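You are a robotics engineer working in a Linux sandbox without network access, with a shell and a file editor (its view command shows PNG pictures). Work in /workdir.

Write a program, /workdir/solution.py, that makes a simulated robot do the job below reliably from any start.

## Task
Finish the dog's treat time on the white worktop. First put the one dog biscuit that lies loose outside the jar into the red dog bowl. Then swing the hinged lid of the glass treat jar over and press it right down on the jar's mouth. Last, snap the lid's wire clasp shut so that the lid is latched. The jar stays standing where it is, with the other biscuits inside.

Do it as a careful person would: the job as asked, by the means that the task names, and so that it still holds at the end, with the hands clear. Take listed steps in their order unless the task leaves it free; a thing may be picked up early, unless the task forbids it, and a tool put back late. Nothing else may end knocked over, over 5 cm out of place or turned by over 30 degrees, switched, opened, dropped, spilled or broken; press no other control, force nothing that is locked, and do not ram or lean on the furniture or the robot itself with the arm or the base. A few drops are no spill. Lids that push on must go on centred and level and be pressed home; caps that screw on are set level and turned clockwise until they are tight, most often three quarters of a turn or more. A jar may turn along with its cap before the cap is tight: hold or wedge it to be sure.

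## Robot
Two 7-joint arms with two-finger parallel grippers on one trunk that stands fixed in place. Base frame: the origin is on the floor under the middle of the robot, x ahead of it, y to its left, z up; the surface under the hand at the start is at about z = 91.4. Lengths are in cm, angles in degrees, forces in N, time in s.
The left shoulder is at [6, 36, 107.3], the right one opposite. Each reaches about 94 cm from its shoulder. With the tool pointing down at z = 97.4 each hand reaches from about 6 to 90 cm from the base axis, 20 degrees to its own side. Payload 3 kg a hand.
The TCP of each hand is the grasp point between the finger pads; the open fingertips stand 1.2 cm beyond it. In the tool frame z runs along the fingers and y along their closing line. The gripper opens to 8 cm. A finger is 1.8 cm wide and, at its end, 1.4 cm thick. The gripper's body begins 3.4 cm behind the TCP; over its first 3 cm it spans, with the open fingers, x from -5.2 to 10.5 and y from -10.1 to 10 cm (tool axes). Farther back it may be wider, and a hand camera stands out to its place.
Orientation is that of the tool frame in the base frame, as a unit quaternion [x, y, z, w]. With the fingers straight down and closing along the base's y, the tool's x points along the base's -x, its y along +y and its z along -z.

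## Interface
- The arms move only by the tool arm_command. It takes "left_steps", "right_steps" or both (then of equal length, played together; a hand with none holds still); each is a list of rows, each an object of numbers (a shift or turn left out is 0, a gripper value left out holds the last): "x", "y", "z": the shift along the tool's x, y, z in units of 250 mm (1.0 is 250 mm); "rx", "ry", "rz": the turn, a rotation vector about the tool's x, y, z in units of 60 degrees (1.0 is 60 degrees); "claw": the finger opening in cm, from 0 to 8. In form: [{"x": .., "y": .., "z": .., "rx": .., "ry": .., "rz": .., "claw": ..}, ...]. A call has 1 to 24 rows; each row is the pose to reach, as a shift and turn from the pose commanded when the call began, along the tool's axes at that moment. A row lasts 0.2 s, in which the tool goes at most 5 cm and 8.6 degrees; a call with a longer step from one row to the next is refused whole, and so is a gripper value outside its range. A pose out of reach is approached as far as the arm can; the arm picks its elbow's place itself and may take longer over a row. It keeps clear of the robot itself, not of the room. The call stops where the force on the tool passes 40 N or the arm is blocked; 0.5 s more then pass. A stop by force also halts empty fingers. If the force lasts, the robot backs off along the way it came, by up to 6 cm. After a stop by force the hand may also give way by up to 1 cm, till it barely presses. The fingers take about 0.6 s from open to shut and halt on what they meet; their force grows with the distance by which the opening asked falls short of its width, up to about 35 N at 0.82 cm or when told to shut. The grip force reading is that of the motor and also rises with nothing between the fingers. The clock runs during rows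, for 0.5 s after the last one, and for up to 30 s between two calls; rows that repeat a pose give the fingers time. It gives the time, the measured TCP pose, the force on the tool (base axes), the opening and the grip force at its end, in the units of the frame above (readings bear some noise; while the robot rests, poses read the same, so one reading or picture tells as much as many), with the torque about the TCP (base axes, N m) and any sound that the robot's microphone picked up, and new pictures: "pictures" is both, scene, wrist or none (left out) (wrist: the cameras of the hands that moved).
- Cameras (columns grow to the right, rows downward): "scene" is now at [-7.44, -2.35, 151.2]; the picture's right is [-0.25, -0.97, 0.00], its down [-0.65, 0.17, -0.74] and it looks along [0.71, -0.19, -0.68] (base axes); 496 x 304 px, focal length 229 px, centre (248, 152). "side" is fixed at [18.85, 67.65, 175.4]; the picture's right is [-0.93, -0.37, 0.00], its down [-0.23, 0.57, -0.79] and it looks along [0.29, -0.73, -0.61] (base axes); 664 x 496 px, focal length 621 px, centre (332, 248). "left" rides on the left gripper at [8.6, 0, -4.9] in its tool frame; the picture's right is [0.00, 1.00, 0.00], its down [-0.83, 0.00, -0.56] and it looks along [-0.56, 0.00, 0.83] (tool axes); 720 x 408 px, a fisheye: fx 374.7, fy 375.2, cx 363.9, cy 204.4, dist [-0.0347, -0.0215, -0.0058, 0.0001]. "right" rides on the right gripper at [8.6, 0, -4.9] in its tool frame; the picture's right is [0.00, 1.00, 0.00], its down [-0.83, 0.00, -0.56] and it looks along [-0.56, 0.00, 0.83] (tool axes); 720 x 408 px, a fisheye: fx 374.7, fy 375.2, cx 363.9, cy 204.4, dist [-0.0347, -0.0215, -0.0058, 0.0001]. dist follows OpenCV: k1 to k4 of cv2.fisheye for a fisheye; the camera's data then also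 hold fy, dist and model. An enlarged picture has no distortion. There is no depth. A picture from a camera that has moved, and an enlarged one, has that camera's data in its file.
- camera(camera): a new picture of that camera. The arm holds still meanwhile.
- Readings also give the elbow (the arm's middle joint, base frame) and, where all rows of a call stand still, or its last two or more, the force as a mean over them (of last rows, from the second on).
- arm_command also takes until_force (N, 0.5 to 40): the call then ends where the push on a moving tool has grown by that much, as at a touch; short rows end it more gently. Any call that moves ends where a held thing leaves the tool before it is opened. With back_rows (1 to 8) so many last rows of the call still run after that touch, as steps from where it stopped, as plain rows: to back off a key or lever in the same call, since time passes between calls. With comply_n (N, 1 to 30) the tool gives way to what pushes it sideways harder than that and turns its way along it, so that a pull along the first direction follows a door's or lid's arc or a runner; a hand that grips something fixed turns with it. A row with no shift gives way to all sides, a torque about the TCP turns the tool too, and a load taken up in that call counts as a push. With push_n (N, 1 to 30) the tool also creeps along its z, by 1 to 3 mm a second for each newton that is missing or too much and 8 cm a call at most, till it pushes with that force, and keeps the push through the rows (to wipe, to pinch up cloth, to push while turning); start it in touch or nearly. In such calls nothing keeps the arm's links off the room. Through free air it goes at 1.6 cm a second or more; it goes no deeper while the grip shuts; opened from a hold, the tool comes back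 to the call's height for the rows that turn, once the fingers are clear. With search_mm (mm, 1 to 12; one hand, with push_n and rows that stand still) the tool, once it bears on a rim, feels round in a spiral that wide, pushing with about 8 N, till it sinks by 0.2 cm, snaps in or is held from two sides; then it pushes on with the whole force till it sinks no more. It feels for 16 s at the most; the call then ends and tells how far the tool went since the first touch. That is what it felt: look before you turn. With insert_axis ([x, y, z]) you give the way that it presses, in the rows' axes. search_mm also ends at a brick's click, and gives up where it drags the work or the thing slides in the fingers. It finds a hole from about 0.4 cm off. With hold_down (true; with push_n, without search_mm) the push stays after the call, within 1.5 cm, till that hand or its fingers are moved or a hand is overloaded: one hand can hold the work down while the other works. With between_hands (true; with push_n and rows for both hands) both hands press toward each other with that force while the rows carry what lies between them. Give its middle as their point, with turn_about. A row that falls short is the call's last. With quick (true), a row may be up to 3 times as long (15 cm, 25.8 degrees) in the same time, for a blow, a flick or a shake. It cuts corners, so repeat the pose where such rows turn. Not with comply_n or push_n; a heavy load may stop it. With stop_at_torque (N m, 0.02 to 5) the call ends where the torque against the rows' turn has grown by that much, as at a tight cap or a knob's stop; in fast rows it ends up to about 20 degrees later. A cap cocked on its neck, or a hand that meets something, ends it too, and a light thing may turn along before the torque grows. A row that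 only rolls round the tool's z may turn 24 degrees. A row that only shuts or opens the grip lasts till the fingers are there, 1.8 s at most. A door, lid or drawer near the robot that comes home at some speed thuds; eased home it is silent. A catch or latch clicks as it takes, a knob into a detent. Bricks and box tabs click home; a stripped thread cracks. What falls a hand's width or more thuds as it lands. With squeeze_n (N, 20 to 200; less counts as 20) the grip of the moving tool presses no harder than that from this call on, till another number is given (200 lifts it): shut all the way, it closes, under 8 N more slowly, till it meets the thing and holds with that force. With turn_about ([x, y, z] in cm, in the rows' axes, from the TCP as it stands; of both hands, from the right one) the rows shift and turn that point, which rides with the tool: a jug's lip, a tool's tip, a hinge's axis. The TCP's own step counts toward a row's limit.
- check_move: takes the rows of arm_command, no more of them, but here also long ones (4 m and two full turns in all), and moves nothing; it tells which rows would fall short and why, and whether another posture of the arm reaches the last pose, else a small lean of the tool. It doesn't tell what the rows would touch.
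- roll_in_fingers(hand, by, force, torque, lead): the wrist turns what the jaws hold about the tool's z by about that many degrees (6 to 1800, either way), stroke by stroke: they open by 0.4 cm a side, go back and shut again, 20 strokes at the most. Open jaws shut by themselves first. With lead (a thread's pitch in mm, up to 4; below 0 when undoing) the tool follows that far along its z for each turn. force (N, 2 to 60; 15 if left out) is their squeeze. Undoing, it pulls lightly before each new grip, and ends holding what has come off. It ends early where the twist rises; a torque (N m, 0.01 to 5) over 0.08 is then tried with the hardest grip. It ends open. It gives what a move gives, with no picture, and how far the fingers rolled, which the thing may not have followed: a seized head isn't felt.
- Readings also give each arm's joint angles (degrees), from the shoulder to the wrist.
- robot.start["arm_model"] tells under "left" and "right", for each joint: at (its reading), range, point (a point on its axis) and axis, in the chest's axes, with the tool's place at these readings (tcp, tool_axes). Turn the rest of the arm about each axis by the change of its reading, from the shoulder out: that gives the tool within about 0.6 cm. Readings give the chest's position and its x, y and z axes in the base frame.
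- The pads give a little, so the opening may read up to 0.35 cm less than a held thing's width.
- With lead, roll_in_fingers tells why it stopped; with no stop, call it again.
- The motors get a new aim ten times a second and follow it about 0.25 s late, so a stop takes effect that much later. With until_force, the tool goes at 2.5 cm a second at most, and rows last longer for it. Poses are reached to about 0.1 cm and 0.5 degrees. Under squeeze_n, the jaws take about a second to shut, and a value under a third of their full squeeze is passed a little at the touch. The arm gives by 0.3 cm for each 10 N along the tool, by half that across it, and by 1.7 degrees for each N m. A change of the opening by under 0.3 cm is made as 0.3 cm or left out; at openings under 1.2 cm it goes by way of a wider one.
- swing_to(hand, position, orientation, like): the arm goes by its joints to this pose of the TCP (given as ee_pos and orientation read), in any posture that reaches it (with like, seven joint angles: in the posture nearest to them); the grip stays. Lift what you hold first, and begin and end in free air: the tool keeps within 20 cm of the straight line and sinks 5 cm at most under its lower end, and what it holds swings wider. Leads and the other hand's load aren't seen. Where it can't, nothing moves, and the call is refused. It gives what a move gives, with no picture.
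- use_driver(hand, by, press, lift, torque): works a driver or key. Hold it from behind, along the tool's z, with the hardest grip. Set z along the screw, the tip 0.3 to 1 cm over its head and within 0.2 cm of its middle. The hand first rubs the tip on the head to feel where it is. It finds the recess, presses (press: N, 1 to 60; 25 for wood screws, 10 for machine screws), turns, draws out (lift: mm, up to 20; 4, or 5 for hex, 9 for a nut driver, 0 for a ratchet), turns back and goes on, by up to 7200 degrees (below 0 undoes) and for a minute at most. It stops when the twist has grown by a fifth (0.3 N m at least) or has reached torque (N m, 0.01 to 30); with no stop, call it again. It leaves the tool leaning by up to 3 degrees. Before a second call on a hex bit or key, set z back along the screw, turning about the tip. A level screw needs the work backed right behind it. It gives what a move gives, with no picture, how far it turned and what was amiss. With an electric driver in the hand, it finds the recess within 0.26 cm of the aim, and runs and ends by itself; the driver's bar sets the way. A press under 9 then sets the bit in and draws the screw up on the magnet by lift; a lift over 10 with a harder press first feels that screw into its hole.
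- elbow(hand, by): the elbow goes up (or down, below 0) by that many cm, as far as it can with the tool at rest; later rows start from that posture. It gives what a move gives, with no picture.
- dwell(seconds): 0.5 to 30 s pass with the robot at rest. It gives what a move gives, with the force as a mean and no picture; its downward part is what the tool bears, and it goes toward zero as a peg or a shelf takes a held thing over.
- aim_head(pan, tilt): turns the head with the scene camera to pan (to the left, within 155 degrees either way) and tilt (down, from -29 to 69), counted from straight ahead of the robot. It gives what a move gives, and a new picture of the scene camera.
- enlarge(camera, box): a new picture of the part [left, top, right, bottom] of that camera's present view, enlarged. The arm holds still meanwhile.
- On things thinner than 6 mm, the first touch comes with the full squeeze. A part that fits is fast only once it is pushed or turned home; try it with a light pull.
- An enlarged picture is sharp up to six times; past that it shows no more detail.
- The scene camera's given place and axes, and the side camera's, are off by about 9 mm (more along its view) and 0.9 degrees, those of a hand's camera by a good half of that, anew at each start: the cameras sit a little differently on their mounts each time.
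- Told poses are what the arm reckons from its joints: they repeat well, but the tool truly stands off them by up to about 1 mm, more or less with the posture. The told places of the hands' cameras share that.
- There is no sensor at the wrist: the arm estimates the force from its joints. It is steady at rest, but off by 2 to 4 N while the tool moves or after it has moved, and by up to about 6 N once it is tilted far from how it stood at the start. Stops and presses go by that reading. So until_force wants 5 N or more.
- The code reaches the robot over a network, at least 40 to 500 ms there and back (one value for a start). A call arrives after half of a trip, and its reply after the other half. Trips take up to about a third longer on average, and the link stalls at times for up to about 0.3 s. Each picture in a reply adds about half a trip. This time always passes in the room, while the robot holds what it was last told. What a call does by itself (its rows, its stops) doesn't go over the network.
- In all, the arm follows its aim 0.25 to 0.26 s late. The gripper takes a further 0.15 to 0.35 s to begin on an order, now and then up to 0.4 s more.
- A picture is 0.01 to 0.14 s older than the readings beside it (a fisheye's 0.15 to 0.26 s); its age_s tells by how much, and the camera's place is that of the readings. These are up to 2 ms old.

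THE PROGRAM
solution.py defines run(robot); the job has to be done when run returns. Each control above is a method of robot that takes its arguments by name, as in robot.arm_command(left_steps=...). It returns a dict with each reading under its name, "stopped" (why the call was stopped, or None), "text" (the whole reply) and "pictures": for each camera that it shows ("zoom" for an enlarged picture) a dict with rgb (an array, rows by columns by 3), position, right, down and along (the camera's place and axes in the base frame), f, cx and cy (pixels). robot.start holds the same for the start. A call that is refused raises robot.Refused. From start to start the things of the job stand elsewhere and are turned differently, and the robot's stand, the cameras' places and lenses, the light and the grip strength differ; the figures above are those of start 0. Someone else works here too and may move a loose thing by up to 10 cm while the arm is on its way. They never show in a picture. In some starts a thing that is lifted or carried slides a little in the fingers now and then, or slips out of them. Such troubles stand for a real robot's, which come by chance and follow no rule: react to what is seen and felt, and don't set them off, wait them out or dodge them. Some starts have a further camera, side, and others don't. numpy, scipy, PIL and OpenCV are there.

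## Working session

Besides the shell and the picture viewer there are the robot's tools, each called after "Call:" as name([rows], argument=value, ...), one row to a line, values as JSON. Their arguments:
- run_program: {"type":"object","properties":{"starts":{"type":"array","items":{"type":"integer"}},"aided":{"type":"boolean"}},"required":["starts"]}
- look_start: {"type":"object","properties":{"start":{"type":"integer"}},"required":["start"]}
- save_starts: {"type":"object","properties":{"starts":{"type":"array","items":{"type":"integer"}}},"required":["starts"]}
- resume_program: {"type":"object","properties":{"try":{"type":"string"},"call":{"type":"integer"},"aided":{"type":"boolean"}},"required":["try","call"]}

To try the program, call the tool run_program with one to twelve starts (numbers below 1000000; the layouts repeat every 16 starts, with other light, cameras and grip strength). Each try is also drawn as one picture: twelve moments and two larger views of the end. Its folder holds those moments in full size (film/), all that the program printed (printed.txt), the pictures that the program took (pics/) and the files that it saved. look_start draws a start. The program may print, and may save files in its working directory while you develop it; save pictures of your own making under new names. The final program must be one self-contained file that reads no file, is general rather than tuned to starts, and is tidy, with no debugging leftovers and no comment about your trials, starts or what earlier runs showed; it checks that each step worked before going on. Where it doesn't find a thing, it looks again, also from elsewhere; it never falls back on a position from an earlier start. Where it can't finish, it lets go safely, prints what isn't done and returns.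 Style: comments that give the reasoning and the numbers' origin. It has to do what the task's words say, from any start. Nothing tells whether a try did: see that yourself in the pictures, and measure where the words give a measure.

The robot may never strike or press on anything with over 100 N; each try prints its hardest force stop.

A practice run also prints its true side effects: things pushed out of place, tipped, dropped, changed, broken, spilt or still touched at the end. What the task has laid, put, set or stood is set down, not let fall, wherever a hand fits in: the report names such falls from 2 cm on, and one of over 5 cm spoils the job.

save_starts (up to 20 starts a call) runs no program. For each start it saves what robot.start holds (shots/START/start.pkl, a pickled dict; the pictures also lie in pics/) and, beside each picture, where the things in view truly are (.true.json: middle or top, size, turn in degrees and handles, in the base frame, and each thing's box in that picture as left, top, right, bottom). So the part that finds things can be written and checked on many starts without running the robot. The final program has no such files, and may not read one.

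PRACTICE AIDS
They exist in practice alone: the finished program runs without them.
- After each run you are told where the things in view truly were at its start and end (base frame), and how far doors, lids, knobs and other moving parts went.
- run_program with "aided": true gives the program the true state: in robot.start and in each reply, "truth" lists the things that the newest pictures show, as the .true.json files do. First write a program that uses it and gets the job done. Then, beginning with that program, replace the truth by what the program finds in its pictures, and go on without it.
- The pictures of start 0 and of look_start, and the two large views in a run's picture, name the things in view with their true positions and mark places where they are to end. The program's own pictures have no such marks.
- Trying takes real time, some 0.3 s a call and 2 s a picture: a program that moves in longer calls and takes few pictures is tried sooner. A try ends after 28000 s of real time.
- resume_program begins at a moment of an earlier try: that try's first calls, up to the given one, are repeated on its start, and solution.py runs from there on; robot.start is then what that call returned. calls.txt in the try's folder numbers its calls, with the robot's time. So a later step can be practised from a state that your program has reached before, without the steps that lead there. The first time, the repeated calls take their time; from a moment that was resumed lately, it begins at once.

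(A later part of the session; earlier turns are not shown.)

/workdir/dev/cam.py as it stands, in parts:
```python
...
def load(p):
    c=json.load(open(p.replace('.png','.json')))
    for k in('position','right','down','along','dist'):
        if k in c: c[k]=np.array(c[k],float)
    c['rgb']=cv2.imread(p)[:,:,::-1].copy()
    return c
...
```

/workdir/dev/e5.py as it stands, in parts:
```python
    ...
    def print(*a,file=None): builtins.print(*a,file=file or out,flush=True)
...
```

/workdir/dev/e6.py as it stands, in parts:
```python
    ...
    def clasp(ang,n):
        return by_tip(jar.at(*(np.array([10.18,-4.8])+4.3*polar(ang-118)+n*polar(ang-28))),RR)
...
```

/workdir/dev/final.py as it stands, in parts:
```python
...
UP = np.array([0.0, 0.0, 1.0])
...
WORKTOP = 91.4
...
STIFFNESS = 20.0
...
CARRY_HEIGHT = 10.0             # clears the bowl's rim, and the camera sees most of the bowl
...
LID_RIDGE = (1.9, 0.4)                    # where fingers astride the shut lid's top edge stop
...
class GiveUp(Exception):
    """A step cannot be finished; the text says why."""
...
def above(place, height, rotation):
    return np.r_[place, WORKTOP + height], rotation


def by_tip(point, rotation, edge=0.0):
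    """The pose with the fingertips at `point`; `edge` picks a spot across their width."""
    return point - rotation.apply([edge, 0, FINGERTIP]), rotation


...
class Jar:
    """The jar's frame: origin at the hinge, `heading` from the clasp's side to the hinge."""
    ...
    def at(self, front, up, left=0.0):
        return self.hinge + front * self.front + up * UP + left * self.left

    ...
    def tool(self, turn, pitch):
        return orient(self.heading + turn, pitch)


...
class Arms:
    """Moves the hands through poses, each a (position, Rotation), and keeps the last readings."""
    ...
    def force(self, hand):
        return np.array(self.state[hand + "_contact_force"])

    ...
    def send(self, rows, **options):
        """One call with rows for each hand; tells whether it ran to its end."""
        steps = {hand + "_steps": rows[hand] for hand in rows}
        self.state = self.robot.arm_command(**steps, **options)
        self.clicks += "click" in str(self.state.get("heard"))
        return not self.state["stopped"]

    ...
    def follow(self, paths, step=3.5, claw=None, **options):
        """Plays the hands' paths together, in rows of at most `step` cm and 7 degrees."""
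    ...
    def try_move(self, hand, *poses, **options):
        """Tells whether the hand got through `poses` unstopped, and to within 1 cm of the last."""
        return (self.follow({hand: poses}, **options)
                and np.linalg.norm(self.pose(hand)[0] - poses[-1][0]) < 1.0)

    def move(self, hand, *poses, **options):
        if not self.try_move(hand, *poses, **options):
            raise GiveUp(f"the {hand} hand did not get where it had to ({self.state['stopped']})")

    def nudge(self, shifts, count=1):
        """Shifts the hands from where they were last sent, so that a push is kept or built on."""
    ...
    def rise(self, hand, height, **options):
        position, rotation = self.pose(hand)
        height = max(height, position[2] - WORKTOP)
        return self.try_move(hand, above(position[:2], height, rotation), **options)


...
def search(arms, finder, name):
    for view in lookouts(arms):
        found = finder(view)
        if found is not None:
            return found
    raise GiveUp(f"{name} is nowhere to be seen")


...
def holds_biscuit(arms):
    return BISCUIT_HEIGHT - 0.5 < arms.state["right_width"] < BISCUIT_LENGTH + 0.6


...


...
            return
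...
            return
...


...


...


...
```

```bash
        rotation, claw = choose_grip(biscuit, obstacles)
        if not arms.try_move("right", above(biscuit.centre, height, rotation), claw=claw):
            return False
        expected, biscuit = biscuit, find_biscuit(arms.look("right"), jar)
        if biscuit is None:
            return False
        if height == 8 and np.linalg.norm(biscuit.centre - expected.centre) < 1.5:
            break
    else:
        return False
    rotation, claw = choose_grip(biscuit, obstacles)
    if not (arms.try_move("right", above(biscuit.centre, 6, rotation), claw=claw)
            and arms.try_move("right", above(biscuit.centre, GRIP_HEIGHT, rotation),
                              step=0.5, until_force=8)):
        return False
    view = arms.look("right")
    if not any(np.linalg.norm(footprint(view, outline)[0] - biscuit.centre) < 1.3
               for outline in outlines(colour_masks(view)[0])):
        return False
    arms.send({"right": [{"claw": 0.0}]}, squeeze_n=20)  # the gentlest grip on offer
    return holds_biscuit(arms)


def carry_to(arms, place):
    """Tells whether the biscuit arrived over `place` still in the fingers."""
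    pose = above(place, CARRY_HEIGHT, arms.pose("right")[1])
    return (arms.rise("right", CARRY_HEIGHT, step=1.5) and arms.try_move("right", pose, step=2.5)
            and holds_biscuit(arms))


def set_down(arms, place, floor):
    """Lowers the biscuit to 1.5 mm over `floor`, or till it touches if it has slid, and opens."""
    rotation = arms.pose("right")[1]
    arms.try_move("right", above(place, floor + GRIP_HEIGHT + 5, rotation))
    arms.try_move("right", above(place, floor + GRIP_HEIGHT + 0.15, rotation),
                  step=0.5, until_force=6)
    arms.send({"right": [{"claw": arms.state["right_width"] + 2.0}]})


def bring_to_bowl(arms, bowl):
    """Sets the biscuit down in the bowl, once a look from above agrees on where that stands."""
    for _ in range(4):
        if not carry_to(arms, bowl):
            return
        expected, bowl = bowl, find_bowl(arms.look("right"))
        if bowl is None:
            bowl = search(arms, find_bowl, "the red bowl")
        elif np.linalg.norm(bowl - expected) < 2.5:
            set_down(arms, bowl, BOWL_FLOOR)
            return
    raise GiveUp("the bowl does not stay in one place")


def serve_biscuit(arms, jar):
    """Goes on till a picture shows the biscuit in the bowl: a miss or slip just starts over."""
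    # The left hand waits high and near the trunk, out of the right arm's way.
    arms.move("left", above((28, 27), 53, orient(0, 90)))
    for attempts_left in range(6, -1, -1):
        biscuit = search(arms, lambda view: find_biscuit(view, jar), "the loose biscuit")
        if biscuit.in_bowl:
            return
        if not attempts_left:
            raise GiveUp("the biscuit would not stay in the fingers")
        bowl = search(arms, find_bowl, "the red bowl")
        if pick_biscuit(arms, biscuit, jar, bowl):
            source = arms.pose("right")[0][:2]
            try:
                bring_to_bowl(arms, bowl)
            except GiveUp:
                carry_to(arms, source)
                set_down(arms, source, 0)
                raise
            if arms.state["right_gripper_force"] > 10 and holds_biscuit(arms):
                carry_to(arms, source)
                set_down(arms, source, 0)
        arms.rise("right", 16, step=1.5)


# ---------------------------------------------------------------- step 2: lid over and down

# Looks at the gasket as (turn from the jar's heading, pitch, distance). They span 100 degrees,
# which pins down both the distance and the mounts' errors.
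LOOKS = {"left": ((-15, 38, 27), (-65, 38, 25)),
         "right": ((-15, 38, 27), (35, 30, 25), (15, 15, 25))}


def look_at_gasket(arms, hand, jar, turn, pitch, distance):
    arms.move(hand, by_camera(jar.gasket, jar.tool(turn, pitch), distance))
    return arms.look(hand)


def behind_lid(jar, angle, over, left):
    """The left fingers, from the side, 8 cm along the lid and `over` its underside."""
    return by_tip(jar.on_lid(angle, 8, over, left), jar.tool(-90, 15))


def under_clasp(jar, angle):
    """The right fingers' upper edge under the clasp, which juts out beyond the lid.

    As the lid sinks the hand draws out from 12.7 to 13.9 cm and dips, to clear jar and wires.
    """
    share = np.clip((100 - angle) / 110, 0, 1)
    return by_tip(jar.on_lid(angle, 12.7 + 1.2 * share, 0), jar.tool(20, 10 + 10 * share), -0.9)


def measure_jar(arms, jar):
    """The jar to about 2 mm, or None. Ends with the left hand waiting beside the lid."""
    sightings, missed = [], 1.0
    for hand, looks in LOOKS.items():
        for turn, pitch, distance in looks:
            for extra in (0, 6):  # from higher and farther if it does not show at first
                view = look_at_gasket(arms, hand, jar, turn, pitch + extra, distance + extra)
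                score, seen = match_gasket(view, jar, 6, range(-15, 16, 3), np.arange(-6, 6.1, 0.8))
                if score > 0.65:
                    sightings.append(trace_gasket(view, seen))
                    jar, missed = fit_jar(seen, sightings)
                    break
        # Half of a view's edge off the fit means a false match, or that the jar was moved.
        if missed > 0.5 or not any(s.view.camera == hand for s in sightings):
            return None
        if hand == "left":
            arms.move("left", by_tip(jar.at(0, 8, 14), jar.tool(-90, 25)),
                      behind_lid(jar, LID_OPEN, 5, 9))
    return jar if len(sightings) >= 3 else None


def swing_lid(arms, jar):
    """The left hand tips the lid over, the right one takes it and eases it onto the mouth.

    The jar slides under about 3.5 N, so neither hand grips the lid: both only touch it and
    leave it free to follow its hinge. Past about 100 degrees it would slam down by its weight.
    """
    def pushing(angle):
        return behind_lid(jar, angle, 3.4, 2)  # the lid's thickness plus half the shut fingers

    arms.move("right", under_clasp(jar, 105), step=2)
    arms.move("left", behind_lid(jar, LID_OPEN, 5, 2), step=1, until_force=10)
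    arms.move("left", *map(pushing, range(150, 114, -4)))
    angles = range(110, 79, -3)
    if not arms.follow({"left": [pushing(angle) for angle in angles],
                        "right": [under_clasp(jar, angle - 10) for angle in angles]}):
        raise GiveUp("the lid met something on its way over")
    arms.move("left", by_tip(jar.at(0, 9, 9), jar.tool(-90, 30)))
    # The clasp hangs below the lid's plane, so the lid comes home with the fingers at about
    # -9 degrees: slowest there.
    angles = np.r_[np.arange(67.5, 9, -2.5), np.arange(9, -4, -1), np.arange(-4, -14.1, -0.4)]
    arms.move("right", *(under_clasp(jar, angle) for angle in angles))
    arms.move("right", by_tip(jar.at(17, -10), jar.tool(12, 22)), before_clasp(jar))


def lid_is_up(arms, jar):
    """Whether the gasket still shows at any opening, from where it was last in plain view."""
    view = look_at_gasket(arms, "right", jar, *LOOKS["right"][-1])
    return any(match_gasket(view, Jar(jar.hinge, jar.heading, lid), 1.5)[0] > 0.6
               for lid in np.arange(LID_OPEN, 60, -7))


def stand_by(arms):
    """Both hands shut and near the trunk, low enough to go forward under the wall cupboard."""
    arms.move("right", above((35, -25), 30, orient(0, 80)), claw=0.0)
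    arms.move("left", above((35, 25), 37, orient(0, 80)), claw=0.0)


def shut_lid(arms, jar):
    for attempt in range(3):
        stand_by(arms)
        if attempt:
            jar = search(arms, find_jar, "the jar's open lid")
            stand_by(arms)
        measured = measure_jar(arms, jar)
        if measured is not None:
            swing_lid(arms, measured)
            if not lid_is_up(arms, measured):
                return measured
    raise GiveUp("the lid still stands open")


def press_lid(arms, jar):
    """Presses the lid down with the left fingers astride its top edge, and keeps pressing.

    That edge lies over the middle of the jar's foot, so 26 N there pins the jar to the worktop,
    and the rear finger can back it up against the push on the clasp.
    """
    front, up = LID_RIDGE
    rotation = jar.tool(-90, 78)  # leaning towards its shoulder, the arm keeps some reach in hand
    arms.move("left", by_tip(jar.at(front, 5, 5), jar.tool(-90, 60)),
              by_tip(jar.at(front, up + 2), rotation), claw=3.0)
    arms.follow({"left": [by_tip(jar.at(front, up - 1.6), rotation)]}, step=0.15, until_force=6)
    idle = arms.force("left")[2]
    arms.send({"left": [{}] * 10}, push_n=26, insert_axis=rotation.inv().apply(-UP).tolist())
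    position, rotation = arms.pose("left")
    tip_height = (position + rotation.apply([0, 0, FINGERTIP]) - jar.hinge)[2]
    if abs(tip_height - up) > 0.9 or arms.force("left")[2] - idle < 12:
        raise GiveUp("the fingers did not find the lid lying on the jar's mouth")


# ----------------------------------------------------------------------- step 3: the clasp

def before_clasp(jar):
    """The right hand 5 cm in front of the open clasp; turned 12 degrees to spare its wrist."""
    return by_tip(jar.at(19, -5), jar.tool(12, 22))


def on_clasp(jar, angle, lever, gap):
    """The right fingertips `lever` from the clasp's pivot and `gap` off its middle plane."""
    facing = angle - MOUTH_SLANT
    place = CLASP_PIVOT + lever * polar(facing - 90) + gap * polar(facing)
    return by_tip(jar.at(*place), jar.tool(12, 22))


def snap_clasp(arms, jar, lever):
    """Folds the clasp down and pushes it home; tells whether it clicked."""
    clicks = arms.clicks
    arms.move("right", before_clasp(jar), on_clasp(jar, CLASP_OPEN + 5, lever, 2.2), step=1.5)
    idle = {hand: arms.force(hand) for hand in ("left", "right")}
    # It swings freely as far as the catch, some 6 degrees short of shut.
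    arms.move("right", *(on_clasp(jar, angle, lever, 1.0) for angle in range(CLASP_OPEN, 9, -5)),
              step=0.5)

    def push(hand):
        return (arms.force(hand) - idle[hand]) @ jar.front

    # The catch takes up to about 25 N, more than the worktop's friction holds. So the push grows
    # by some 2.5 N a call, and the left hand takes up whatever of it is not yet balanced.
    inward = 0.12 * (np.cos(0.3) * -jar.front + np.sin(0.3) * UP)
    steps = 0
    while arms.clicks == clicks and push("right") < 32 and steps < 25:
        backing = np.clip((push("right") + push("left")) / STIFFNESS, 0, 0.2)
        steps += 1
        if not arms.nudge({"left": backing * jar.front, "right": inward}):
            break
    # Both ease off together, lest one of them shove the jar.
    arms.nudge({"left": min(push("left"), 0) / STIFFNESS * jar.front, "right": -steps * inward}, 8)
    arms.nudge({"right": -8 * inward}, 5)
    arms.move("right", before_clasp(jar))
    return arms.clicks > clicks


def latch(arms, jar):
    # The clasp is about 5 cm long: near its end first, then a little to either side of that.
    if not any(snap_clasp(arms, jar, lever) for lever in (4.3, 4.7, 3.8)):
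        raise GiveUp("the clasp did not click")


# --------------------------------------------------------------------------------- the job

def draw_back(arms):
    """Takes each hand 10 cm back along its fingers, the way in which it came."""
    for hand in ("right", "left"):
        position, rotation = arms.pose(hand)
        if position[2] < WORKTOP + 40:
            arms.nudge({hand: rotation.apply([0, 0, -4.0])}, 12)
            arms.nudge({hand: rotation.apply([0, 0, -6.0])}, 6)


def run(robot):
    arms = Arms(robot)
    to_do = ["put the biscuit into the bowl", "shut the lid", "latch the clasp"]
    try:
        jar = search(arms, find_jar, "the jar's open lid")
        serve_biscuit(arms, jar)
        to_do.pop(0)
        jar = shut_lid(arms, jar)
        arms.move("right", before_clasp(jar))
        press_lid(arms, jar)
        to_do.pop(0)
        latch(arms, jar)
        print("Done: the biscuit is in the bowl, the lid is down and the clasp has clicked.")
    except (GiveUp, robot.Refused) as reason:
        print(f"Not done: {', '.join(to_do)}. Reason: {reason}.")
    draw_back(arms)
E
cat > dev/t7.py <<'E'
import sys,glob,json,time,pickle
exec(open('dev/final.py').read())
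sys.path.insert(0,'dev'); from cam import load
np.set_printoptions(precision=2,suppress=True,linewidth=170)
def truth(i):
    T={}
    for f in glob.glob(f'shots/{i}/pics/*.true.json'):
        for t in json.load(open(f))['things']: T[t['name']]=t
    return T
if __name__=='__main__':
  R={}
  for d in sorted(glob.glob('shots/*')):
    i=int(d[6:]); s=pickle.load(open(d+'/start.pkl','rb')); T=truth(i); true=Jar(T['treat jar lid']['pivot'],44)
    b=T['spare dog biscuit']; w=T['dog food bowl']['centre']; j0=None
    for n in('scene','left','right'):
        v=View(s['pictures'][n],n); t=time.time(); j=find_jar(v); j0=j0 or j
        if j: R.setdefault('jar '+n,[]).append(np.r_[(j.hinge-true.hinge)[:2],j.heading-44,time.time()-t])
        x=find_biscuit(v,j0)
        if x: R.setdefault('bis '+n,[]).append(np.r_[x.centre-b['centre'][:2],(x.yaw-b['yaw']+90)%180-90,x.in_bowl])
        x=find_bowl(v)
        if x is not None: R.setdefault('bowl '+n,[]).append(x-w[:2])
  for k,r in sorted(R.items()): print(k,len(r)); print(np.percentile(r,[0,10,50,90,100],axis=0).T)
  for r in sorted(glob.glob('runs/00[78]*')):
    i=int(r.split('start')[1]); T=truth(i); true=Jar(T['treat jar lid']['pivot'],44); b=T['spare dog biscuit']; w=T['dog food bowl']['centre']
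    o=[]
    for f in sorted(glob.glob(r+'/pics/*_right.png'))[1:9]:
        v=View(load(f),'right'); x=find_biscuit(v,true); y=find_bowl(v)
        o.append(f"{round(v.position[2]-96.3)}:{x and (np.round(x.centre-(w if x.in_bowl else b['centre'])[:2],1),bool(x.in_bowl))} {None if y is None else np.round(y-w[:2],1)}")
    print(r,*o,sep='\n   ')
E
python3 dev/t7.py
```

```text
[[-164.0, 164.0], [-99.0, 99.0], [-164.0, 164.0], [6.0, 174.0], [-164.0, 164.0], [-33.0, 179.0], [-209.0, 119.0]] [29.14, -16.98, 9.15, 71.8, 3.29, 124.89, 39.81] [0.0002, 0.001, -1.0]
bis left 31
[[ -0.98  -0.78  -0.23   0.35   0.89]
 [ -1.57  -0.87  -0.21   0.38   1.08]
 [-35.15  -4.51   2.24   6.12  84.57]
 [  0.     0.     0.     0.     0.  ]]
bis right 31
[[-1.41 -0.83 -0.28  0.29  0.71]
 [-1.08 -0.56 -0.15  0.33  0.72]
 [-9.9  -5.33 -2.17  2.51  7.1 ]
 [ 0.    0.    0.    0.    0.  ]]
bis scene 36
[[ -1.91  -1.15   0.1    1.6    2.93]
 [ -1.75  -1.04   0.19   1.43   2.21]
 [-13.   -11.07  -0.93   7.08  25.34]
 [  0.     0.     0.     0.     0.  ]]
bowl left 36
[[-1.36 -1.06 -0.58  0.25  0.72]
 [-1.77 -0.71  0.26  1.53  2.15]]
bowl right 31
[[-1.41 -1.18 -0.46  0.03  0.45]
 [-0.74 -0.41 -0.05  0.74  1.07]]
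bowl scene 36
[[-2.18 -1.41 -0.32  1.08  2.91]
 [-1.9  -1.22  0.65  1.76  2.75]]
jar left 33
[[-2.06 -1.78 -0.22  0.61  0.81]
 [-0.99 -0.73 -0.12  0.27  0.59]
 [-6.5  -6.5   1.    1.    1.  ]
 [ 0.17  0.19  0.22  0.25  0.57]]
jar right 5
[[ -0.86  -0.37   0.49   0.82   0.91]
 [ -1.38  -0.55   0.85   1.09   1.2 ]
 [-21.5  -18.5   -6.5   16.    31.  ]
 [  0.14   0.15   0.18   0.18   0.19]]
jar scene 36
[[-4.18 -3.02 -1.27  1.67  3.64]
 [-2.73 -1.34 -0.23  1.02  2.44]
 [-6.5  -2.75  1.    1.    1.  ]
 [ 0.1   0.1   0.12  0.13  0.13]]
runs/007_start0
   16:(array([-0.3,  0.9]), False) [-0.4  1. ]
   7:(array([-0. ,  0.7]), False) [0.2 0.5]
   2:(array([0.4, 0.6]), False) [-4.6 17. ]
   10:None [-0.3  0.8]
   10:None [-0.8  0.6]
   3:None None
   12:(array([0. , 0.6]), True) [-0.5  0.7]
   26:(array([-0.1,  0.7]), True) [-0.9  0.8]
runs/008_start1
   16:(array([-0.3, -0.7]), False) [-0.4 -1.2]
   7:(array([-0.1, -0.8]), False) None
   2:(array([ 0.5, -0.8]), False) None
   10:None None
   10:None [-0.3 -0.6]
   3:None [ 1.5 -2.2]
   12:(array([ 0.6, -0.7]), True) [-0.1 -0.7]
   26:(array([ 0.3, -0.8]), True) [-0.7 -0.8]
runs/008_start3
   16:(array([0. , 0.2]), False) [ 0.5 -0.7]
   7:(array([0.5, 0.4]), False) None
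   2:None None
   10:None [ 1.1 -1. ]
   10:None [-0.8  0.2]
   3:None [ 1.8 -1.5]
   12:(array([0.8, 0.3]), True) [ 1.  -0.3]
   26:(array([0.6, 0.2]), True) [-0.5  0.2]
runs/008_start6
   16:(array([-0. , -0.2]), False) None
   7:(array([-0.1, -0.2]), False) None
   2:(array([-0.3, -0.2]), False) None
   10:None None
   10:None [ 0.2 -0.2]
   3:(array([ -1. , -35.8]), False) [0.3 0.1]
   12:(array([ 0.1, -0.3]), True) [-0.5 -0.3]
   26:(array([ 0.2, -0.4]), True) [-0.3 -0.3]
runs/008_start7
   16:(array([-0.1, -0.4]), False) None
   7:(array([ 0.3, -0.2]), False) None
   2:None None
   10:None None
   10:None [-0.7 -0.2]
   3:None [ 3.6 -0.6]
   12:(array([ 0.6, -0.1]), True) [ 0.4 -0.5]
   26:(array([ 0.4, -0.2]), True) [-0.5 -0.3]
runs/008_start9
   16:(array([-0.1,  0.1]), False) [-0.2  0.8]
   7:(array([-0.2,  0.2]), False) [-0.1  0.9]
   2:(array([-0.3,  0.2]), False) None
   10:None [-0.2  0.9]
   10:None [-0.   0.1]
   3:(array([ -6.5, -17.8]), False) None
   12:(array([0.4, 0. ]), True) [-0.4  0. ]
   26:(array([0.4, 0. ]), True) [-0.4 -0. ]
```

```bash
cd /workdir && python3 - <<'E'
s=open('dev/final.py').read()
old=s[s.index("def carry_to(arms, place):"):s.index("def set_down(")]
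s=s.replace(old,'''def carry_to(arms, place):
    pose = above(place, CARRY_HEIGHT, arms.pose("right")[1])
    return arms.rise("right", CARRY_HEIGHT, step=1.5) and arms.try_move("right", pose, step=2.5)


''')
s=s.replace('''        if not carry_to(arms, bowl):
            return
        expected, bowl''','''        arrived = carry_to(arms, bowl)
        if not holds_biscuit(arms):
            return
        expected, bowl''')
s=s.replace("        elif np.linalg.norm(bowl - expected) < 2.5:","        elif arrived and np.linalg.norm(bowl - expected) < 2.5:")
s=s.replace('raise GiveUp("the bowl does not stay in one place")','raise GiveUp("the hand could not be brought over the bowl")')
s=s.replace('''            if arms.state["right_gripper_force"] > 10 and holds_biscuit(arms):
                carry_to(arms, source)
                set_down(arms, source, 0)
''','')
open('dev/final.py','w').write(s)
E
cat > dev/debug.py <<'E'


import functools as _ft
_log = open('log.txt', 'w')
_ctx = {}
def _fmt(x):
    if isinstance(x, Jar): return f"Jar({np.round(x.hinge, 2).tolist()},{x.heading:.1f},{x.lid})"
    if isinstance(x, Sighting): return f"Sight({x.chosen.sum()})"
    if isinstance(x, tuple): return '(' + ', '.join(map(_fmt, x)) + ')'
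    if isinstance(x, Rotation): return f"h{np.degrees(np.arctan2(-x.as_matrix()[0,1], x.as_matrix()[1,1])):.0f}"
    if isinstance(x, (np.ndarray, float, np.floating)): return str(np.round(x, 2).tolist())
    return str(x)
def _wrap(name):
    f = globals()[name]
    def g(*a, **k):
        r = f(*a, **k)
        if name == 'measure_jar' and r is not None: _ctx['jar'] = r
        if not (name == 'match_gasket' and len(a) == 3 and r[0] < 0.4):
            print(name, getattr(a[0], 'camera', ''), _fmt(r), file=_log, flush=True)
        return r
    globals()[name] = g
for _n in 'find_jar find_biscuit find_bowl match_gasket trace_gasket fit_jar choose_grip pick_biscuit set_down measure_jar swing_lid lid_is_up press_lid snap_clasp'.split(): _wrap(_n)
_send = Arms.send
def _s(self, rows, **o):
    r = _send(self, rows, **o); st = self.state; out = []
    for h in ('left', 'right'):
        p, R = self.pose(h); F = self.force(h); j = _ctx.get('jar')
        if j:
            t = p + R.apply([0, 0, 1.2]) - j.hinge
            out += [h[0], np.round([t @ j.front, t[2], t @ j.left], 2).tolist(), np.round([F @ j.front, F[2], F @ j.left], 1).tolist(), st[h + '_width']]
        elif h in rows: out += [h[0], p.round(1).tolist(), F.round(1).tolist(), st[h + '_width']]
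    print('   ', st['clock'], '+'.join(h[0] for h in rows), len(next(iter(rows.values()))), *out, st.get('heard') or '', (st['stopped'] or '')[:90],
          *([st['left_joint angles']] if 'push_n' in o else []), file=_log, flush=True)
    return r
Arms.send = _s
E
cat dev/final.py dev/debug.py > solution.py && (cd /tmp && python3 -c "exec(open('/workdir/solution.py').read())") && echo ok
```

```text
ok
```

Call:
run_program(starts=[0,6])

```text
start 0: the program ran to its end; ended at 122 s after 66 calls; force stops 0; side effects: none; picture: runs/011_start0/film.png
truly, at the start (base frame, cm): spare dog biscuit middle [33.9, 3.7, 92.0], turned 159.0 degrees; dog food bowl middle [36.1, -27.5, 94.1], turned 161.0 degrees; treat jar lid middle [74.8, 15.5, 119.1], turned to 150.0 degrees (shut 0.0, open 150.0); jar clasp middle [77.4, 18.0, 126.3], turned to 75.0 degrees (shut 0.0, open 75.0)
truly, at the end (base frame, cm): spare dog biscuit middle [35.9, -26.9, 93.0], turned 159.0 degrees; dog food bowl middle [36.1, -27.5, 94.1], turned 161.0 degrees; treat jar lid middle [68.4, 9.3, 113.1], turned to -0.0 degrees (shut 0.0, open 150.0); jar clasp middle [65.5, 6.6, 108.0], turned to 0.0 degrees (shut 0.0, open 75.0); dog biscuit middle [66.8, 9.3, 101.7], turned -45.0 degrees; dog biscuit middle [69.8, 11.5, 100.5], turned -51.0 degrees; dog biscuit middle [66.1, 10.8, 99.6], turned 76.0 degrees; dog biscuit middle [70.8, 13.1, 99.0], turned 160.0 degrees; dog biscuit middle [66.4, 13.8, 99.0], turned -127.0 degrees; dotted dog lead middle [63.1, -7.2, 93.0], its own corners [[59.3, 0.6, 91.5], [63.4, -11.8, 91.5], [63.4, -11.8, 94.5], [59.3, 0.6, 94.5]], 19% lying open; glass treat jar middle [71.7, 12.5, 102.8], turned -136.0 degrees;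 lead loop clamp middle [63.7, -11.8, 93.1], turned 63.0 degrees; dog biscuit middle [67.3, 11.1, 97.9], turned 159.0 degrees; dog biscuit middle [71.8, 8.0, 98.2], turned -117.0 degrees; dog biscuit middle [71.4, 10.3, 97.6], turned -80.0 degrees; dog biscuit middle [74.9, 15.7, 98.2], turned -125.0 degrees
truly, parts that move: treat jar lid turns from 0 (shut) to 150 (open) degrees: 150 at the start, -0 to 150 on the way, -0 at the end; jar clasp turns from 0 (shut) to 75 (open) degrees: 75 at the start, -0 to 75 on the way, 0 at the end; left drawer slides from 0 (shut) to 420 (open) mm: 0 at the start, 0 to 0 on the way, 0 at the end; crate bolt slides from 0 (shut) to 43 (open) mm: 0 at the start, 0 to 0 on the way, 0 at the end; right drawer slides from 0 (shut) to 420 (open) mm: 0 at the start, 0 to 0 on the way, 0 at the end; left sunglasses arm turns from 0 (shut) to 87 (open) degrees: -0 at the start, -0 to -0 on the way, -0 at the end; right sunglasses arm turns from 0 (shut) to 87 (open) degrees: -0 at the start, -0 to -0 on the way, -0 at the end
Done: the biscuit is in the bowl, the lid is down and the clasp has clicked.

start 6: the program ran to its end; ended at 120 s after 66 calls; force stops 0; side effects: none; picture: runs/011_start6/film.png
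truly, at the start (base frame, cm): spare dog biscuit middle [42.5, -2.3, 92.0], turned -175.0 degrees; dog food bowl middle [40.0, -38.0, 94.1], turned 58.0 degrees; treat jar lid middle [79.8, 10.5, 119.1], turned to 150.0 degrees (shut 0.0, open 150.0); jar clasp middle [82.4, 13.0, 126.3], turned to 75.0 degrees (shut 0.0, open 75.0)
truly, at the end (base frame, cm): spare dog biscuit middle [40.3, -38.1, 93.0], turned -175.0 degrees; dog food bowl middle [40.0, -38.0, 94.1], turned 58.0 degrees; treat jar lid middle [73.4, 4.3, 113.1], turned to -0.0 degrees (shut 0.0, open 150.0); jar clasp middle [70.5, 1.5, 108.0], turned to 0.0 degrees (shut 0.0, open 75.0); dog biscuit middle [71.7, 4.3, 101.7], turned -45.0 degrees; dog biscuit middle [74.7, 6.5, 100.5], turned -51.0 degrees; dog biscuit middle [71.1, 5.8, 99.6], turned 76.0 degrees; dog biscuit middle [75.7, 8.1, 99.0], turned 160.0 degrees; dog biscuit middle [71.4, 8.8, 99.0], turned -127.0 degrees; dotted dog lead middle [68.1, -12.2, 93.0], its own corners [[64.3, -4.4, 91.5], [68.4, -16.8, 91.5], [68.4, -16.8, 94.5], [64.3, -4.4, 94.5]], 19% lying open; lead loop clamp middle [68.7, -16.8, 93.1], turned 63.0 degrees; glass treat jar middle [76.7, 7.5, 102.8], turned -136.0 degrees; dog biscuit middle [72.3, 6.1, 97.9], turned 159.0 degrees; dog biscuit middle [76.7, 3.0, 98.2], turned -117.0 degrees; dog biscuit middle [76.4, 5.3, 97.6], turned -80.0 degrees; dog biscuit middle [79.9, 10.7, 98.2], turned -125.0 degrees
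truly, parts that move: treat jar lid turns from 0 (shut) to 150 (open) degrees: 150 at the start, -0 to 150 on the way, -0 at the end; jar clasp turns from 0 (shut) to 75 (open) degrees: 75 at the start, 0 to 75 on the way, 0 at the end; left drawer slides from 0 (shut) to 420 (open) mm: 0 at the start, 0 to 0 on the way, 0 at the end; right drawer slides from 0 (shut) to 420 (open) mm: 0 at the start, 0 to 0 on the way, 0 at the end; left sunglasses arm turns from 0 (shut) to 87 (open) degrees: -0 at the start, -0 to -0 on the way, -0 at the end; crate bolt slides from 0 (shut) to 43 (open) mm: 0 at the start, 0 to 0 on the way, 0 at the end; right sunglasses arm turns from 0 (shut) to 87 (open) degrees: -0 at the start, -0 to -0 on the way, -0 at the end
Done: the biscuit is in the bowl, the lid is down and the clasp has clicked.
```

```bash
cd /workdir && cut -c1-230 runs/011_start6/log.txt
```

```text
match_gasket scene (0.98, Jar([78.3, 6.74, 114.52],45.0,151.0))
find_jar scene Jar([78.3, 6.74, 114.9],45.0,151.0)
    1.8 l 4 l [28.0, 27.0, 144.3] [-1.2, -2.2, -1.2] 8.0  
find_biscuit scene ([42.72, -3.37], 7.75, False)
find_bowl scene [39.72, -38.65]
    5.0 r 11 r [35.0, -20.0, 113.4] [-1.1, 1.6, 1.0] 8.0  
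choose_grip  (h8, 6.1)
    6.9 r 6 r [42.7, -3.3, 107.3] [0.7, 0.5, 0.3] 6.1  
find_biscuit right ([42.43, -2.55], 4.05, False)
choose_grip  (h4, 6.1)
    8.4 r 3 r [42.5, -2.5, 99.4] [0.2, -0.2, 1.5] 6.1  
find_biscuit right ([42.35, -2.53], 4.84, False)
choose_grip  (h5, 6.1)
    9.4 r 1 r [42.3, -2.6, 97.5] [0.6, 0.8, -0.7] 6.1  
    12.1 r 10 r [42.4, -2.5, 92.9] [0.1, 0.8, 2.2] 6.1  
    14.9 r 1 r [42.4, -2.5, 93.0] [0.1, 0.8, 2.2] 2.96  
pick_biscuit  True
    16.7 r 6 r [42.4, -2.5, 101.4] [0.6, -0.5, -0.4] 2.94  
    20.4 r 15 r [39.6, -38.6, 101.4] [0.2, 2.7, 1.5] 2.94  
find_bowl right [40.16, -38.08]
    21.6 r 1 r [40.2, -38.1, 98.9] [2.3, 0.0, 0.8] 2.94  
    24.2 r 10 r [40.3, -38.1, 94.1] [1.1, 0.7, 1.2] 2.94  
    25.5 r 1 r [40.3, -38.1, 94.1] [1.0, 0.8, 1.3] 4.96  
set_down  None
    27.9 r 9 r [40.1, -38.1, 107.5] [-0.7, 0.8, 0.2] 4.96  
find_biscuit scene ([41.42, -39.77], 17.94, True)
    30.0 r 6 r [35.0, -24.9, 121.4] [0.9, 0.2, -1.1] 2.15  
    31.9 l 6 l [35.0, 25.0, 128.4] [-1.7, -2.4, -0.6] 0.0  
    34.9 l 12 l [65.2, 0.1, 127.3] [-3.3, -1.6, -1.2] 0.0  
match_gasket left (0.98, Jar([77.97, 7.98, 114.84],42.0,151.0))
trace_gasket left Sight(72)
fit_jar  (Jar([77.87, 7.82, 114.9],44.0,151.0), 0.0)
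    38.1 l 8 l [65.5, 15.2, 127.1] [-1.4, -4.9, -2.6] 0.0  
match_gasket left (0.98, Jar([77.37, 7.73, 114.77],44.0,151.0))
trace_gasket left Sight(71)
fit_jar  (Jar([77.55, 7.98, 114.9],44.3,151.0), 0.0)
    41.3 l 8 l [76.6, 21.3, 119.2] [-2.2, -2.3, -2.0] 0.0  
    44.3 r 12 r [64.2, 1.6, 127.4] [-1.5, 0.9, 1.0] 0.0  
match_gasket right (0.97, Jar([77.87, 8.24, 115.13],41.3,151.0))
trace_gasket right Sight(72)
fit_jar  (Jar([77.56, 7.96, 114.9],44.2,151.0), 0.0)
    47.8 r 8 r [76.6, -6.2, 124.8] [-1.6, 3.1, 1.0] 0.0  
match_gasket right (0.87, Jar([77.63, 8.36, 114.9],44.2,151.0))
trace_gasket right Sight(67)
fit_jar  (Jar([77.41, 8.07, 114.9],44.4,151.0), 0.0)
    50.4 r 4 r [70.7, -4.8, 120.3] [-0.5, 3.2, 2.8] 0.0  
match_gasket right (0.91, Jar([77.71, 8.3, 115.13],44.4,151.0))
trace_gasket right Sight(70)
fit_jar  (Jar([77.4, 8.09, 114.9],44.7,151.0), 0.0)
measure_jar  Jar([77.4, 8.09, 114.9],44.7,151.0)
    53.8 r 7 l [-8.67, 3.97, 8.85] [2.7, -0.9, 0.3] 0.0 r [2.99, 11.46, 0.03] [-1.3, -0.2, 3.7] 0.0  
    57.2 l 7 l [-8.56, 3.95, 2.04] [1.3, -2.4, 0.7] 0.0 r [2.99, 11.5, 0.09] [0.2, 0.2, 3.6] 0.0  
    59.6 l 9 l [-3.44, 8.02, 1.98] [3.3, -1.6, 2.6] 0.0 r [2.98, 11.49, 0.08] [0.1, 1.0, 1.8] 0.0  
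    62.5 l+r 11 l [2.25, 8.3, 1.98] [2.2, -1.7, -0.1] 0.0 r [9.84, 7.88, -0.05] [-1.7, 1.1, 2.4] 0.0  
    63.7 l 3 l [-0.03, 9.01, 8.92] [3.0, -3.3, -0.9] 0.0 r [9.83, 7.8, -0.14] [-0.5, 1.8, 1.6] 0.0  
    69.2 r 24 l [-0.06, 9.06, 9.07] [2.7, -2.5, 0.3] 0.0 r [13.29, -5.02, -0.02] [1.1, -0.2, 2.5] 0.0  
    74.6 r 24 l [-0.06, 9.06, 9.07] [2.5, -2.4, 0.6] 0.0 r [11.48, -9.05, -0.07] [0.6, -0.5, 2.8] 0.0  
    78.2 r 15 l [-0.07, 9.05, 9.06] [2.5, -2.1, 0.6] 0.0 r [10.62, -10.09, -0.1] [0.6, 1.4, 1.3] 0.0  
    79.7 r 4 l [-0.05, 9.02, 9.04] [2.3, -1.7, 0.4] 0.0 r [19.04, -5.03, -0.12] [0.8, 1.0, 1.1] 0.0  
swing_lid  None
    81.2 r 4 l [-0.05, 9.03, 9.04] [2.1, -2.2, -0.2] 0.0 r [12.61, 5.19, -4.09] [-0.3, 2.0, 2.7] 0.0  
lid_is_up  False
    83.2 r 4 l [-0.03, 9.03, 9.04] [2.1, -1.9, -0.4] 0.0 r [19.0, -4.99, 0.02] [-1.3, 2.4, 2.2] 0.0  
    85.8 l 8 l [1.91, 2.48, -0.04] [2.8, -1.0, -0.9] 3.0 r [19.0, -4.98, -0.01] [-1.8, 1.7, 2.8] 0.0  
    89.7 l 24 l [1.87, 0.71, 0.01] [2.5, -0.7, 0.3] 3.0 r [18.99, -4.99, 0.0] [-1.6, 0.7, 3.3] 0.0  stopped in row 16 (left hand): the force on the tool changed by as much as was asked; the 
    92.3 l 10 l [1.88, 0.67, 0.04] [0.3, 25.3, -4.9] 2.98 r [19.04, -4.96, 0.02] [-1.5, 0.7, 3.4] 0.0   [35.4, 34.3, -22.7, 60.9, 19.3, 75.9, -30.4]
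press_lid  None
    93.8 r 4 l [1.88, 0.66, 0.04] [0.6, 25.0, -5.3] 2.98 r [14.93, -5.77, 0.08] [-0.1, 0.6, 1.8] 0.0  
    97.8 r 17 l [1.88, 0.66, 0.06] [0.7, 25.3, -4.1] 2.98 r [9.85, -9.19, -0.17] [1.0, 0.5, 2.1] 0.0  
    98.6 l+r 1 l [1.89, 0.64, 0.07] [-0.8, 26.5, -3.7] 2.96 r [9.81, -9.18, -0.18] [4.0, -0.7, 2.2] 0.0  
    99.5 l+r 1 l [1.93, 0.63, 0.08] [-1.6, 26.1, -2.1] 2.96 r [9.79, -9.17, -0.21] [6.3, -0.9, 2.3] 0.0  
    100.3 l+r 1 l [2.14, 0.55, 0.12] [-0.3, 23.0, -0.6] 2.96 r [9.75, -9.21, -0.21] [7.9, -1.1, 1.9] 0.0  
    101.1 l+r 1 l [2.33, 0.5, 0.16] [-0.5, 23.6, 1.1] 2.96 r [9.75, -9.18, -0.22] [9.0, -1.0, 1.4] 0.0  
    102.0 l+r 1 l [2.37, 0.47, 0.17] [-3.3, 23.4, -0.2] 3.0 r [9.69, -9.22, -0.39] [10.0, -3.6, 1.1] 0.0  
    102.8 l+r 1 l [2.4, 0.44, 0.18] [-6.8, 22.9, -0.9] 3.06 r [9.59, -9.23, -0.45] [14.1, -5.0, 2.0] 0.0  
    103.6 l+r 1 l [2.42, 0.44, 0.18] [-10.3, 23.5, -1.5] 3.1 r [9.51, -9.21, -0.53] [12.5, -6.3, -0.6] 0.0  
    104.4 l+r 1 l [2.42, 0.43, 0.19] [-10.7, 23.1, -1.7] 3.1 r [9.34, -9.2, -0.48] [13.9, -6.2, -0.6] 0.0 click 
    107.5 l+r 8 l [2.42, 0.43, 0.19] [0.8, 23.2, 3.6] 3.12 r [9.77, -9.19, -0.13] [-1.3, 1.3, 1.8] 0.0  
    109.1 r 5 l [2.42, 0.43, 0.19] [0.5, 23.0, 3.3] 3.12 r [10.67, -9.42, -0.1] [-1.3, 1.2, 1.9] 0.0  
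    110.5 r 3 l [2.42, 0.42, 0.18] [-0.1, 22.7, 2.5] 3.12 r [18.97, -5.07, 0.03] [-1.3, 0.7, 2.8] 0.0  
snap_clasp  True
    113.5 r 12 l [2.42, 0.42, 0.18] [0.1, 22.8, 2.5] 3.12 r [22.66, -3.57, -0.73] [-1.0, 1.3, 3.0] 0.0  
    115.4 r 6 l [2.42, 0.42, 0.18] [0.2, 23.1, 2.7] 3.12 r [28.09, -1.31, -1.96] [-0.4, 0.4, 1.3] 0.0  
    118.4 l 12 l [2.62, 2.73, 0.84] [3.6, -1.3, 0.6] 3.0 r [28.04, -1.34, -2.01] [-0.1, 0.6, 1.5] 0.0  
    120.0 l 6 l [2.59, 5.8, 1.59] [1.9, -2.0, 1.0] 3.0 r [28.03, -1.34, -2.01] [-1.0, 0.5, 2.2] 0.0  stopped in row 5 (left hand): the arm was blocked; the commanded pose is now the measured 
```

View /workdir/runs/011_start6/film.png

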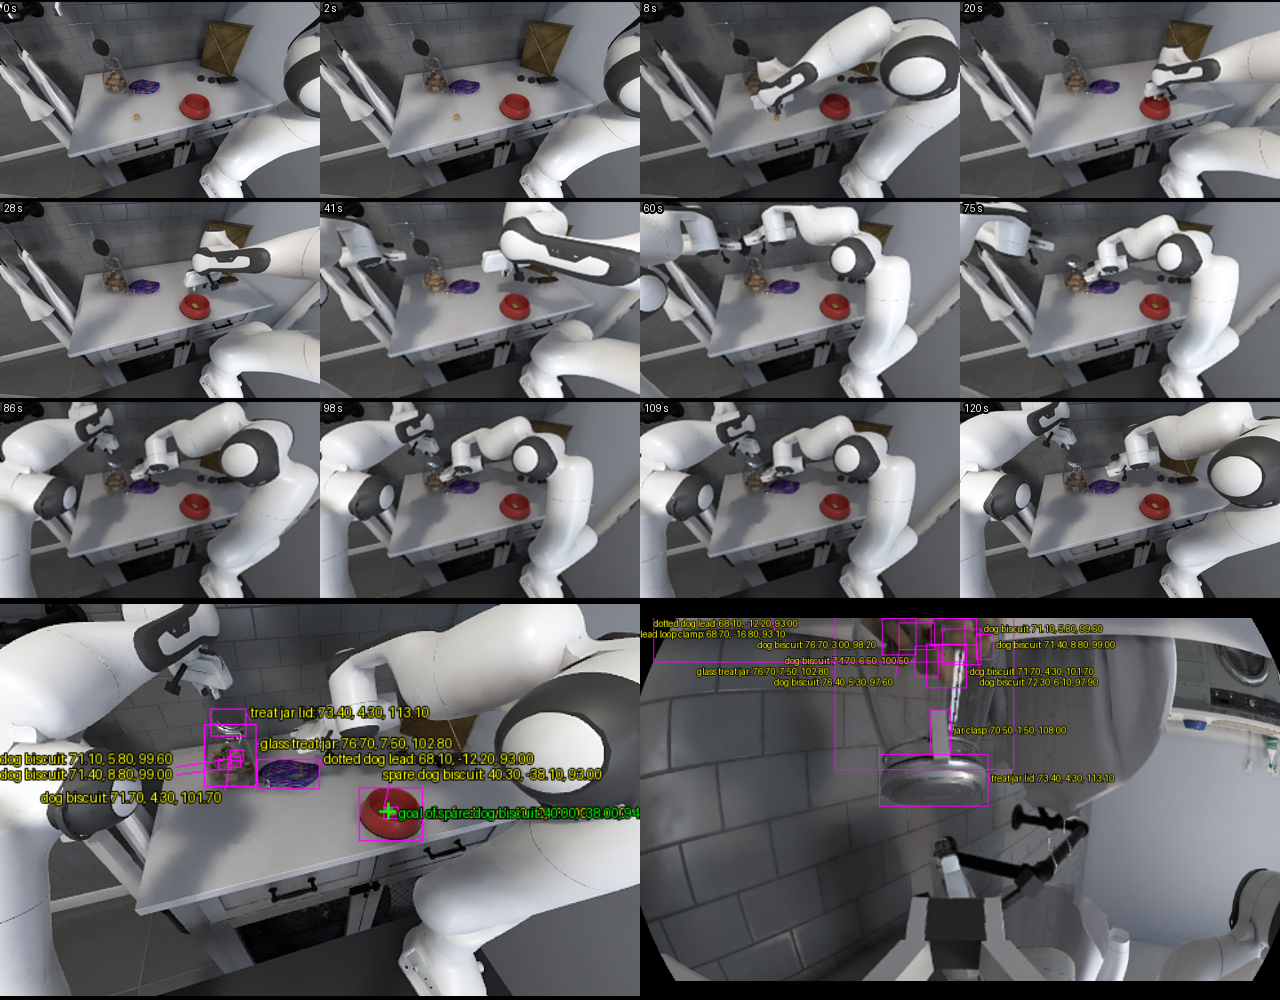

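```bash
cd /workdir && python3 - <<'E'
s=open('dev/final.py').read()
old=s[s.index("def press_lid(arms, jar):"):s.index("# ----------------------------------------------------------------------- step 3")]
s=s.replace(old,'''def way_onto_lid(jar):
    """The left hand's poses from beside the shut lid to 2 cm over its top edge.

    It rights itself only as it comes down, since an upright wrist has some 5 cm to spare under
    the wall cupboard, and it keeps a lean towards its shoulder, which leaves some reach in hand.
    """
    front, up = LID_RIDGE
    return [by_tip(jar.at(0, 9, 9), jar.tool(-90, 30)),
            by_tip(jar.at(front, 3.5, 6), jar.tool(-90, 55)),
            by_tip(jar.at(front, up + 2), jar.tool(-90, 78))]


def press_lid(arms, jar):
    """Presses the lid down with the left fingers astride its top edge, and keeps pressing.

    That edge lies over the middle of the jar's foot, so 26 N there pins the jar to the worktop,
    and the rear finger can back it up against the push on the clasp.
    """
    way = way_onto_lid(jar)
    arms.move("left", *way, claw=3.0)
    position, rotation = way[-1]
    arms.follow({"left": [(position - 3.6 * UP, rotation)]}, step=0.15, until_force=6)
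    idle = arms.force("left")[2]
    arms.send({"left": [{}] * 10}, push_n=26, insert_axis=rotation.inv().apply(-UP).tolist())
    sunk = position[2] - arms.pose("left")[0][2]
    if abs(sunk - 2) > 0.9 or arms.force("left")[2] - idle < 12:
        raise GiveUp("the fingers did not find the lid lying on the jar's mouth")


def leave_lid(arms, jar):
    arms.nudge({"left": (max(arms.force("left")[2], 0) / STIFFNESS + 1) * UP}, 10)
    arms.try_move("left", *reversed(way_onto_lid(jar)))


''')
s=s.replace('''    arms.move("left", by_tip(jar.at(0, 9, 9), jar.tool(-90, 30)))
''','''    arms.move("left", way_onto_lid(jar)[0])
''')
old=s[s.index("def draw_back(arms):"):]
s=s.replace(old,'''def draw_back(arms):
    """Takes each hand 10 cm back along its fingers, unless it is high above things anyway."""
    for hand in ("right", "left"):
        position, rotation = arms.pose(hand)
        if position[2] < WORKTOP + 36:
            arms.try_move(hand, (position - rotation.apply([0, 0, 10]), rotation), step=1.5)


def run(robot):
    arms = Arms(robot)
    to_do = ["put the biscuit into the bowl", "shut the lid", "latch the clasp"]
    try:
        jar = search(arms, find_jar, "the jar's open lid")
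        serve_biscuit(arms, jar)
        to_do.pop(0)
        jar = shut_lid(arms, jar)
        arms.move("right", before_clasp(jar))
        try:
            press_lid(arms, jar)
            to_do.pop(0)
            latch(arms, jar)
        finally:
            leave_lid(arms, jar)
        print("Done: the biscuit is in the bowl, the lid is down and the clasp has clicked.")
    except (GiveUp, robot.Refused) as reason:
        print(f"Not done: {', '.join(to_do)}. Reason: {reason}.")
    draw_back(arms)
''')
open('dev/final.py','w').write(s)
E
cat dev/final.py dev/debug.py > solution.py && (cd /tmp && python3 -c "exec(open('/workdir/solution.py').read())")
cat > dev/summ.py <<'E'
import sys,re,glob,json,numpy as np
for d in sys.argv[1:]:
    L=open(d+'/log.txt').read().split('\n'); i=int(d.split('start')[1])%16
    T={t['name']:t for f in glob.glob(f'/workdir/shots/{i}/pics/*.true.json') for t in json.load(open(f))['things']}
    H=np.array(T['treat jar lid']['pivot'][:2])+[.02,.02]; fr=-np.array([.719,.695]); lf=np.array([-.695,.719])
    e=[]
    for l in L:
        m=re.match(r'measure_jar  Jar\(\[(.*?),(.*?),.*?\],(.*?),',l)
        if m: x=np.array([float(m[1]),float(m[2])])-H; e.append((round(float(x@fr),2),round(float(x@lf),2),float(m[3])))
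        elif l.startswith('measure_jar'): e.append(None)
    sc=[float(re.search(r'\((.*?),',l)[1]) for l in L if l.startswith('match_gasket')]
    miss=max([float(l.rsplit(' ',1)[1][:-1]) for l in L if l.startswith('fit_jar')] or [0])
    snap=[l for l in L if ' l+r 1 ' in l]
    F=[[eval(x) for x in re.findall(r'\[.*?\]',l)[:4]] for l in snap]
    peak=max([f[3][0] for f in F] or [0])
    k=[n for n,l in enumerate(L) if l.startswith('press_lid')]
    pr=re.findall(r'\[.*?\]',L[k[0]-1])[:2] if k else None
    stops=[l.split()[0]+':'+l[l.index('stopped'):][8:75] for l in L if 'stopped' in l and 'by as' not in l]
    print(d[5:],'picks',[l.split()[-1] for l in L if l.startswith('pick_')],'grip',[l.split('(')[1][:-1] for l in L if l.startswith('choose')][-1:],'jar',e,'sc',sc,'miss',miss,'press',pr,'steps',len(snap),'peak',peak,[l.split()[-1] for l in L if l.startswith('snap_')],[l.split()[0] for l in L if 'thud' in l],stops)
E
```

```text
(no output)
```

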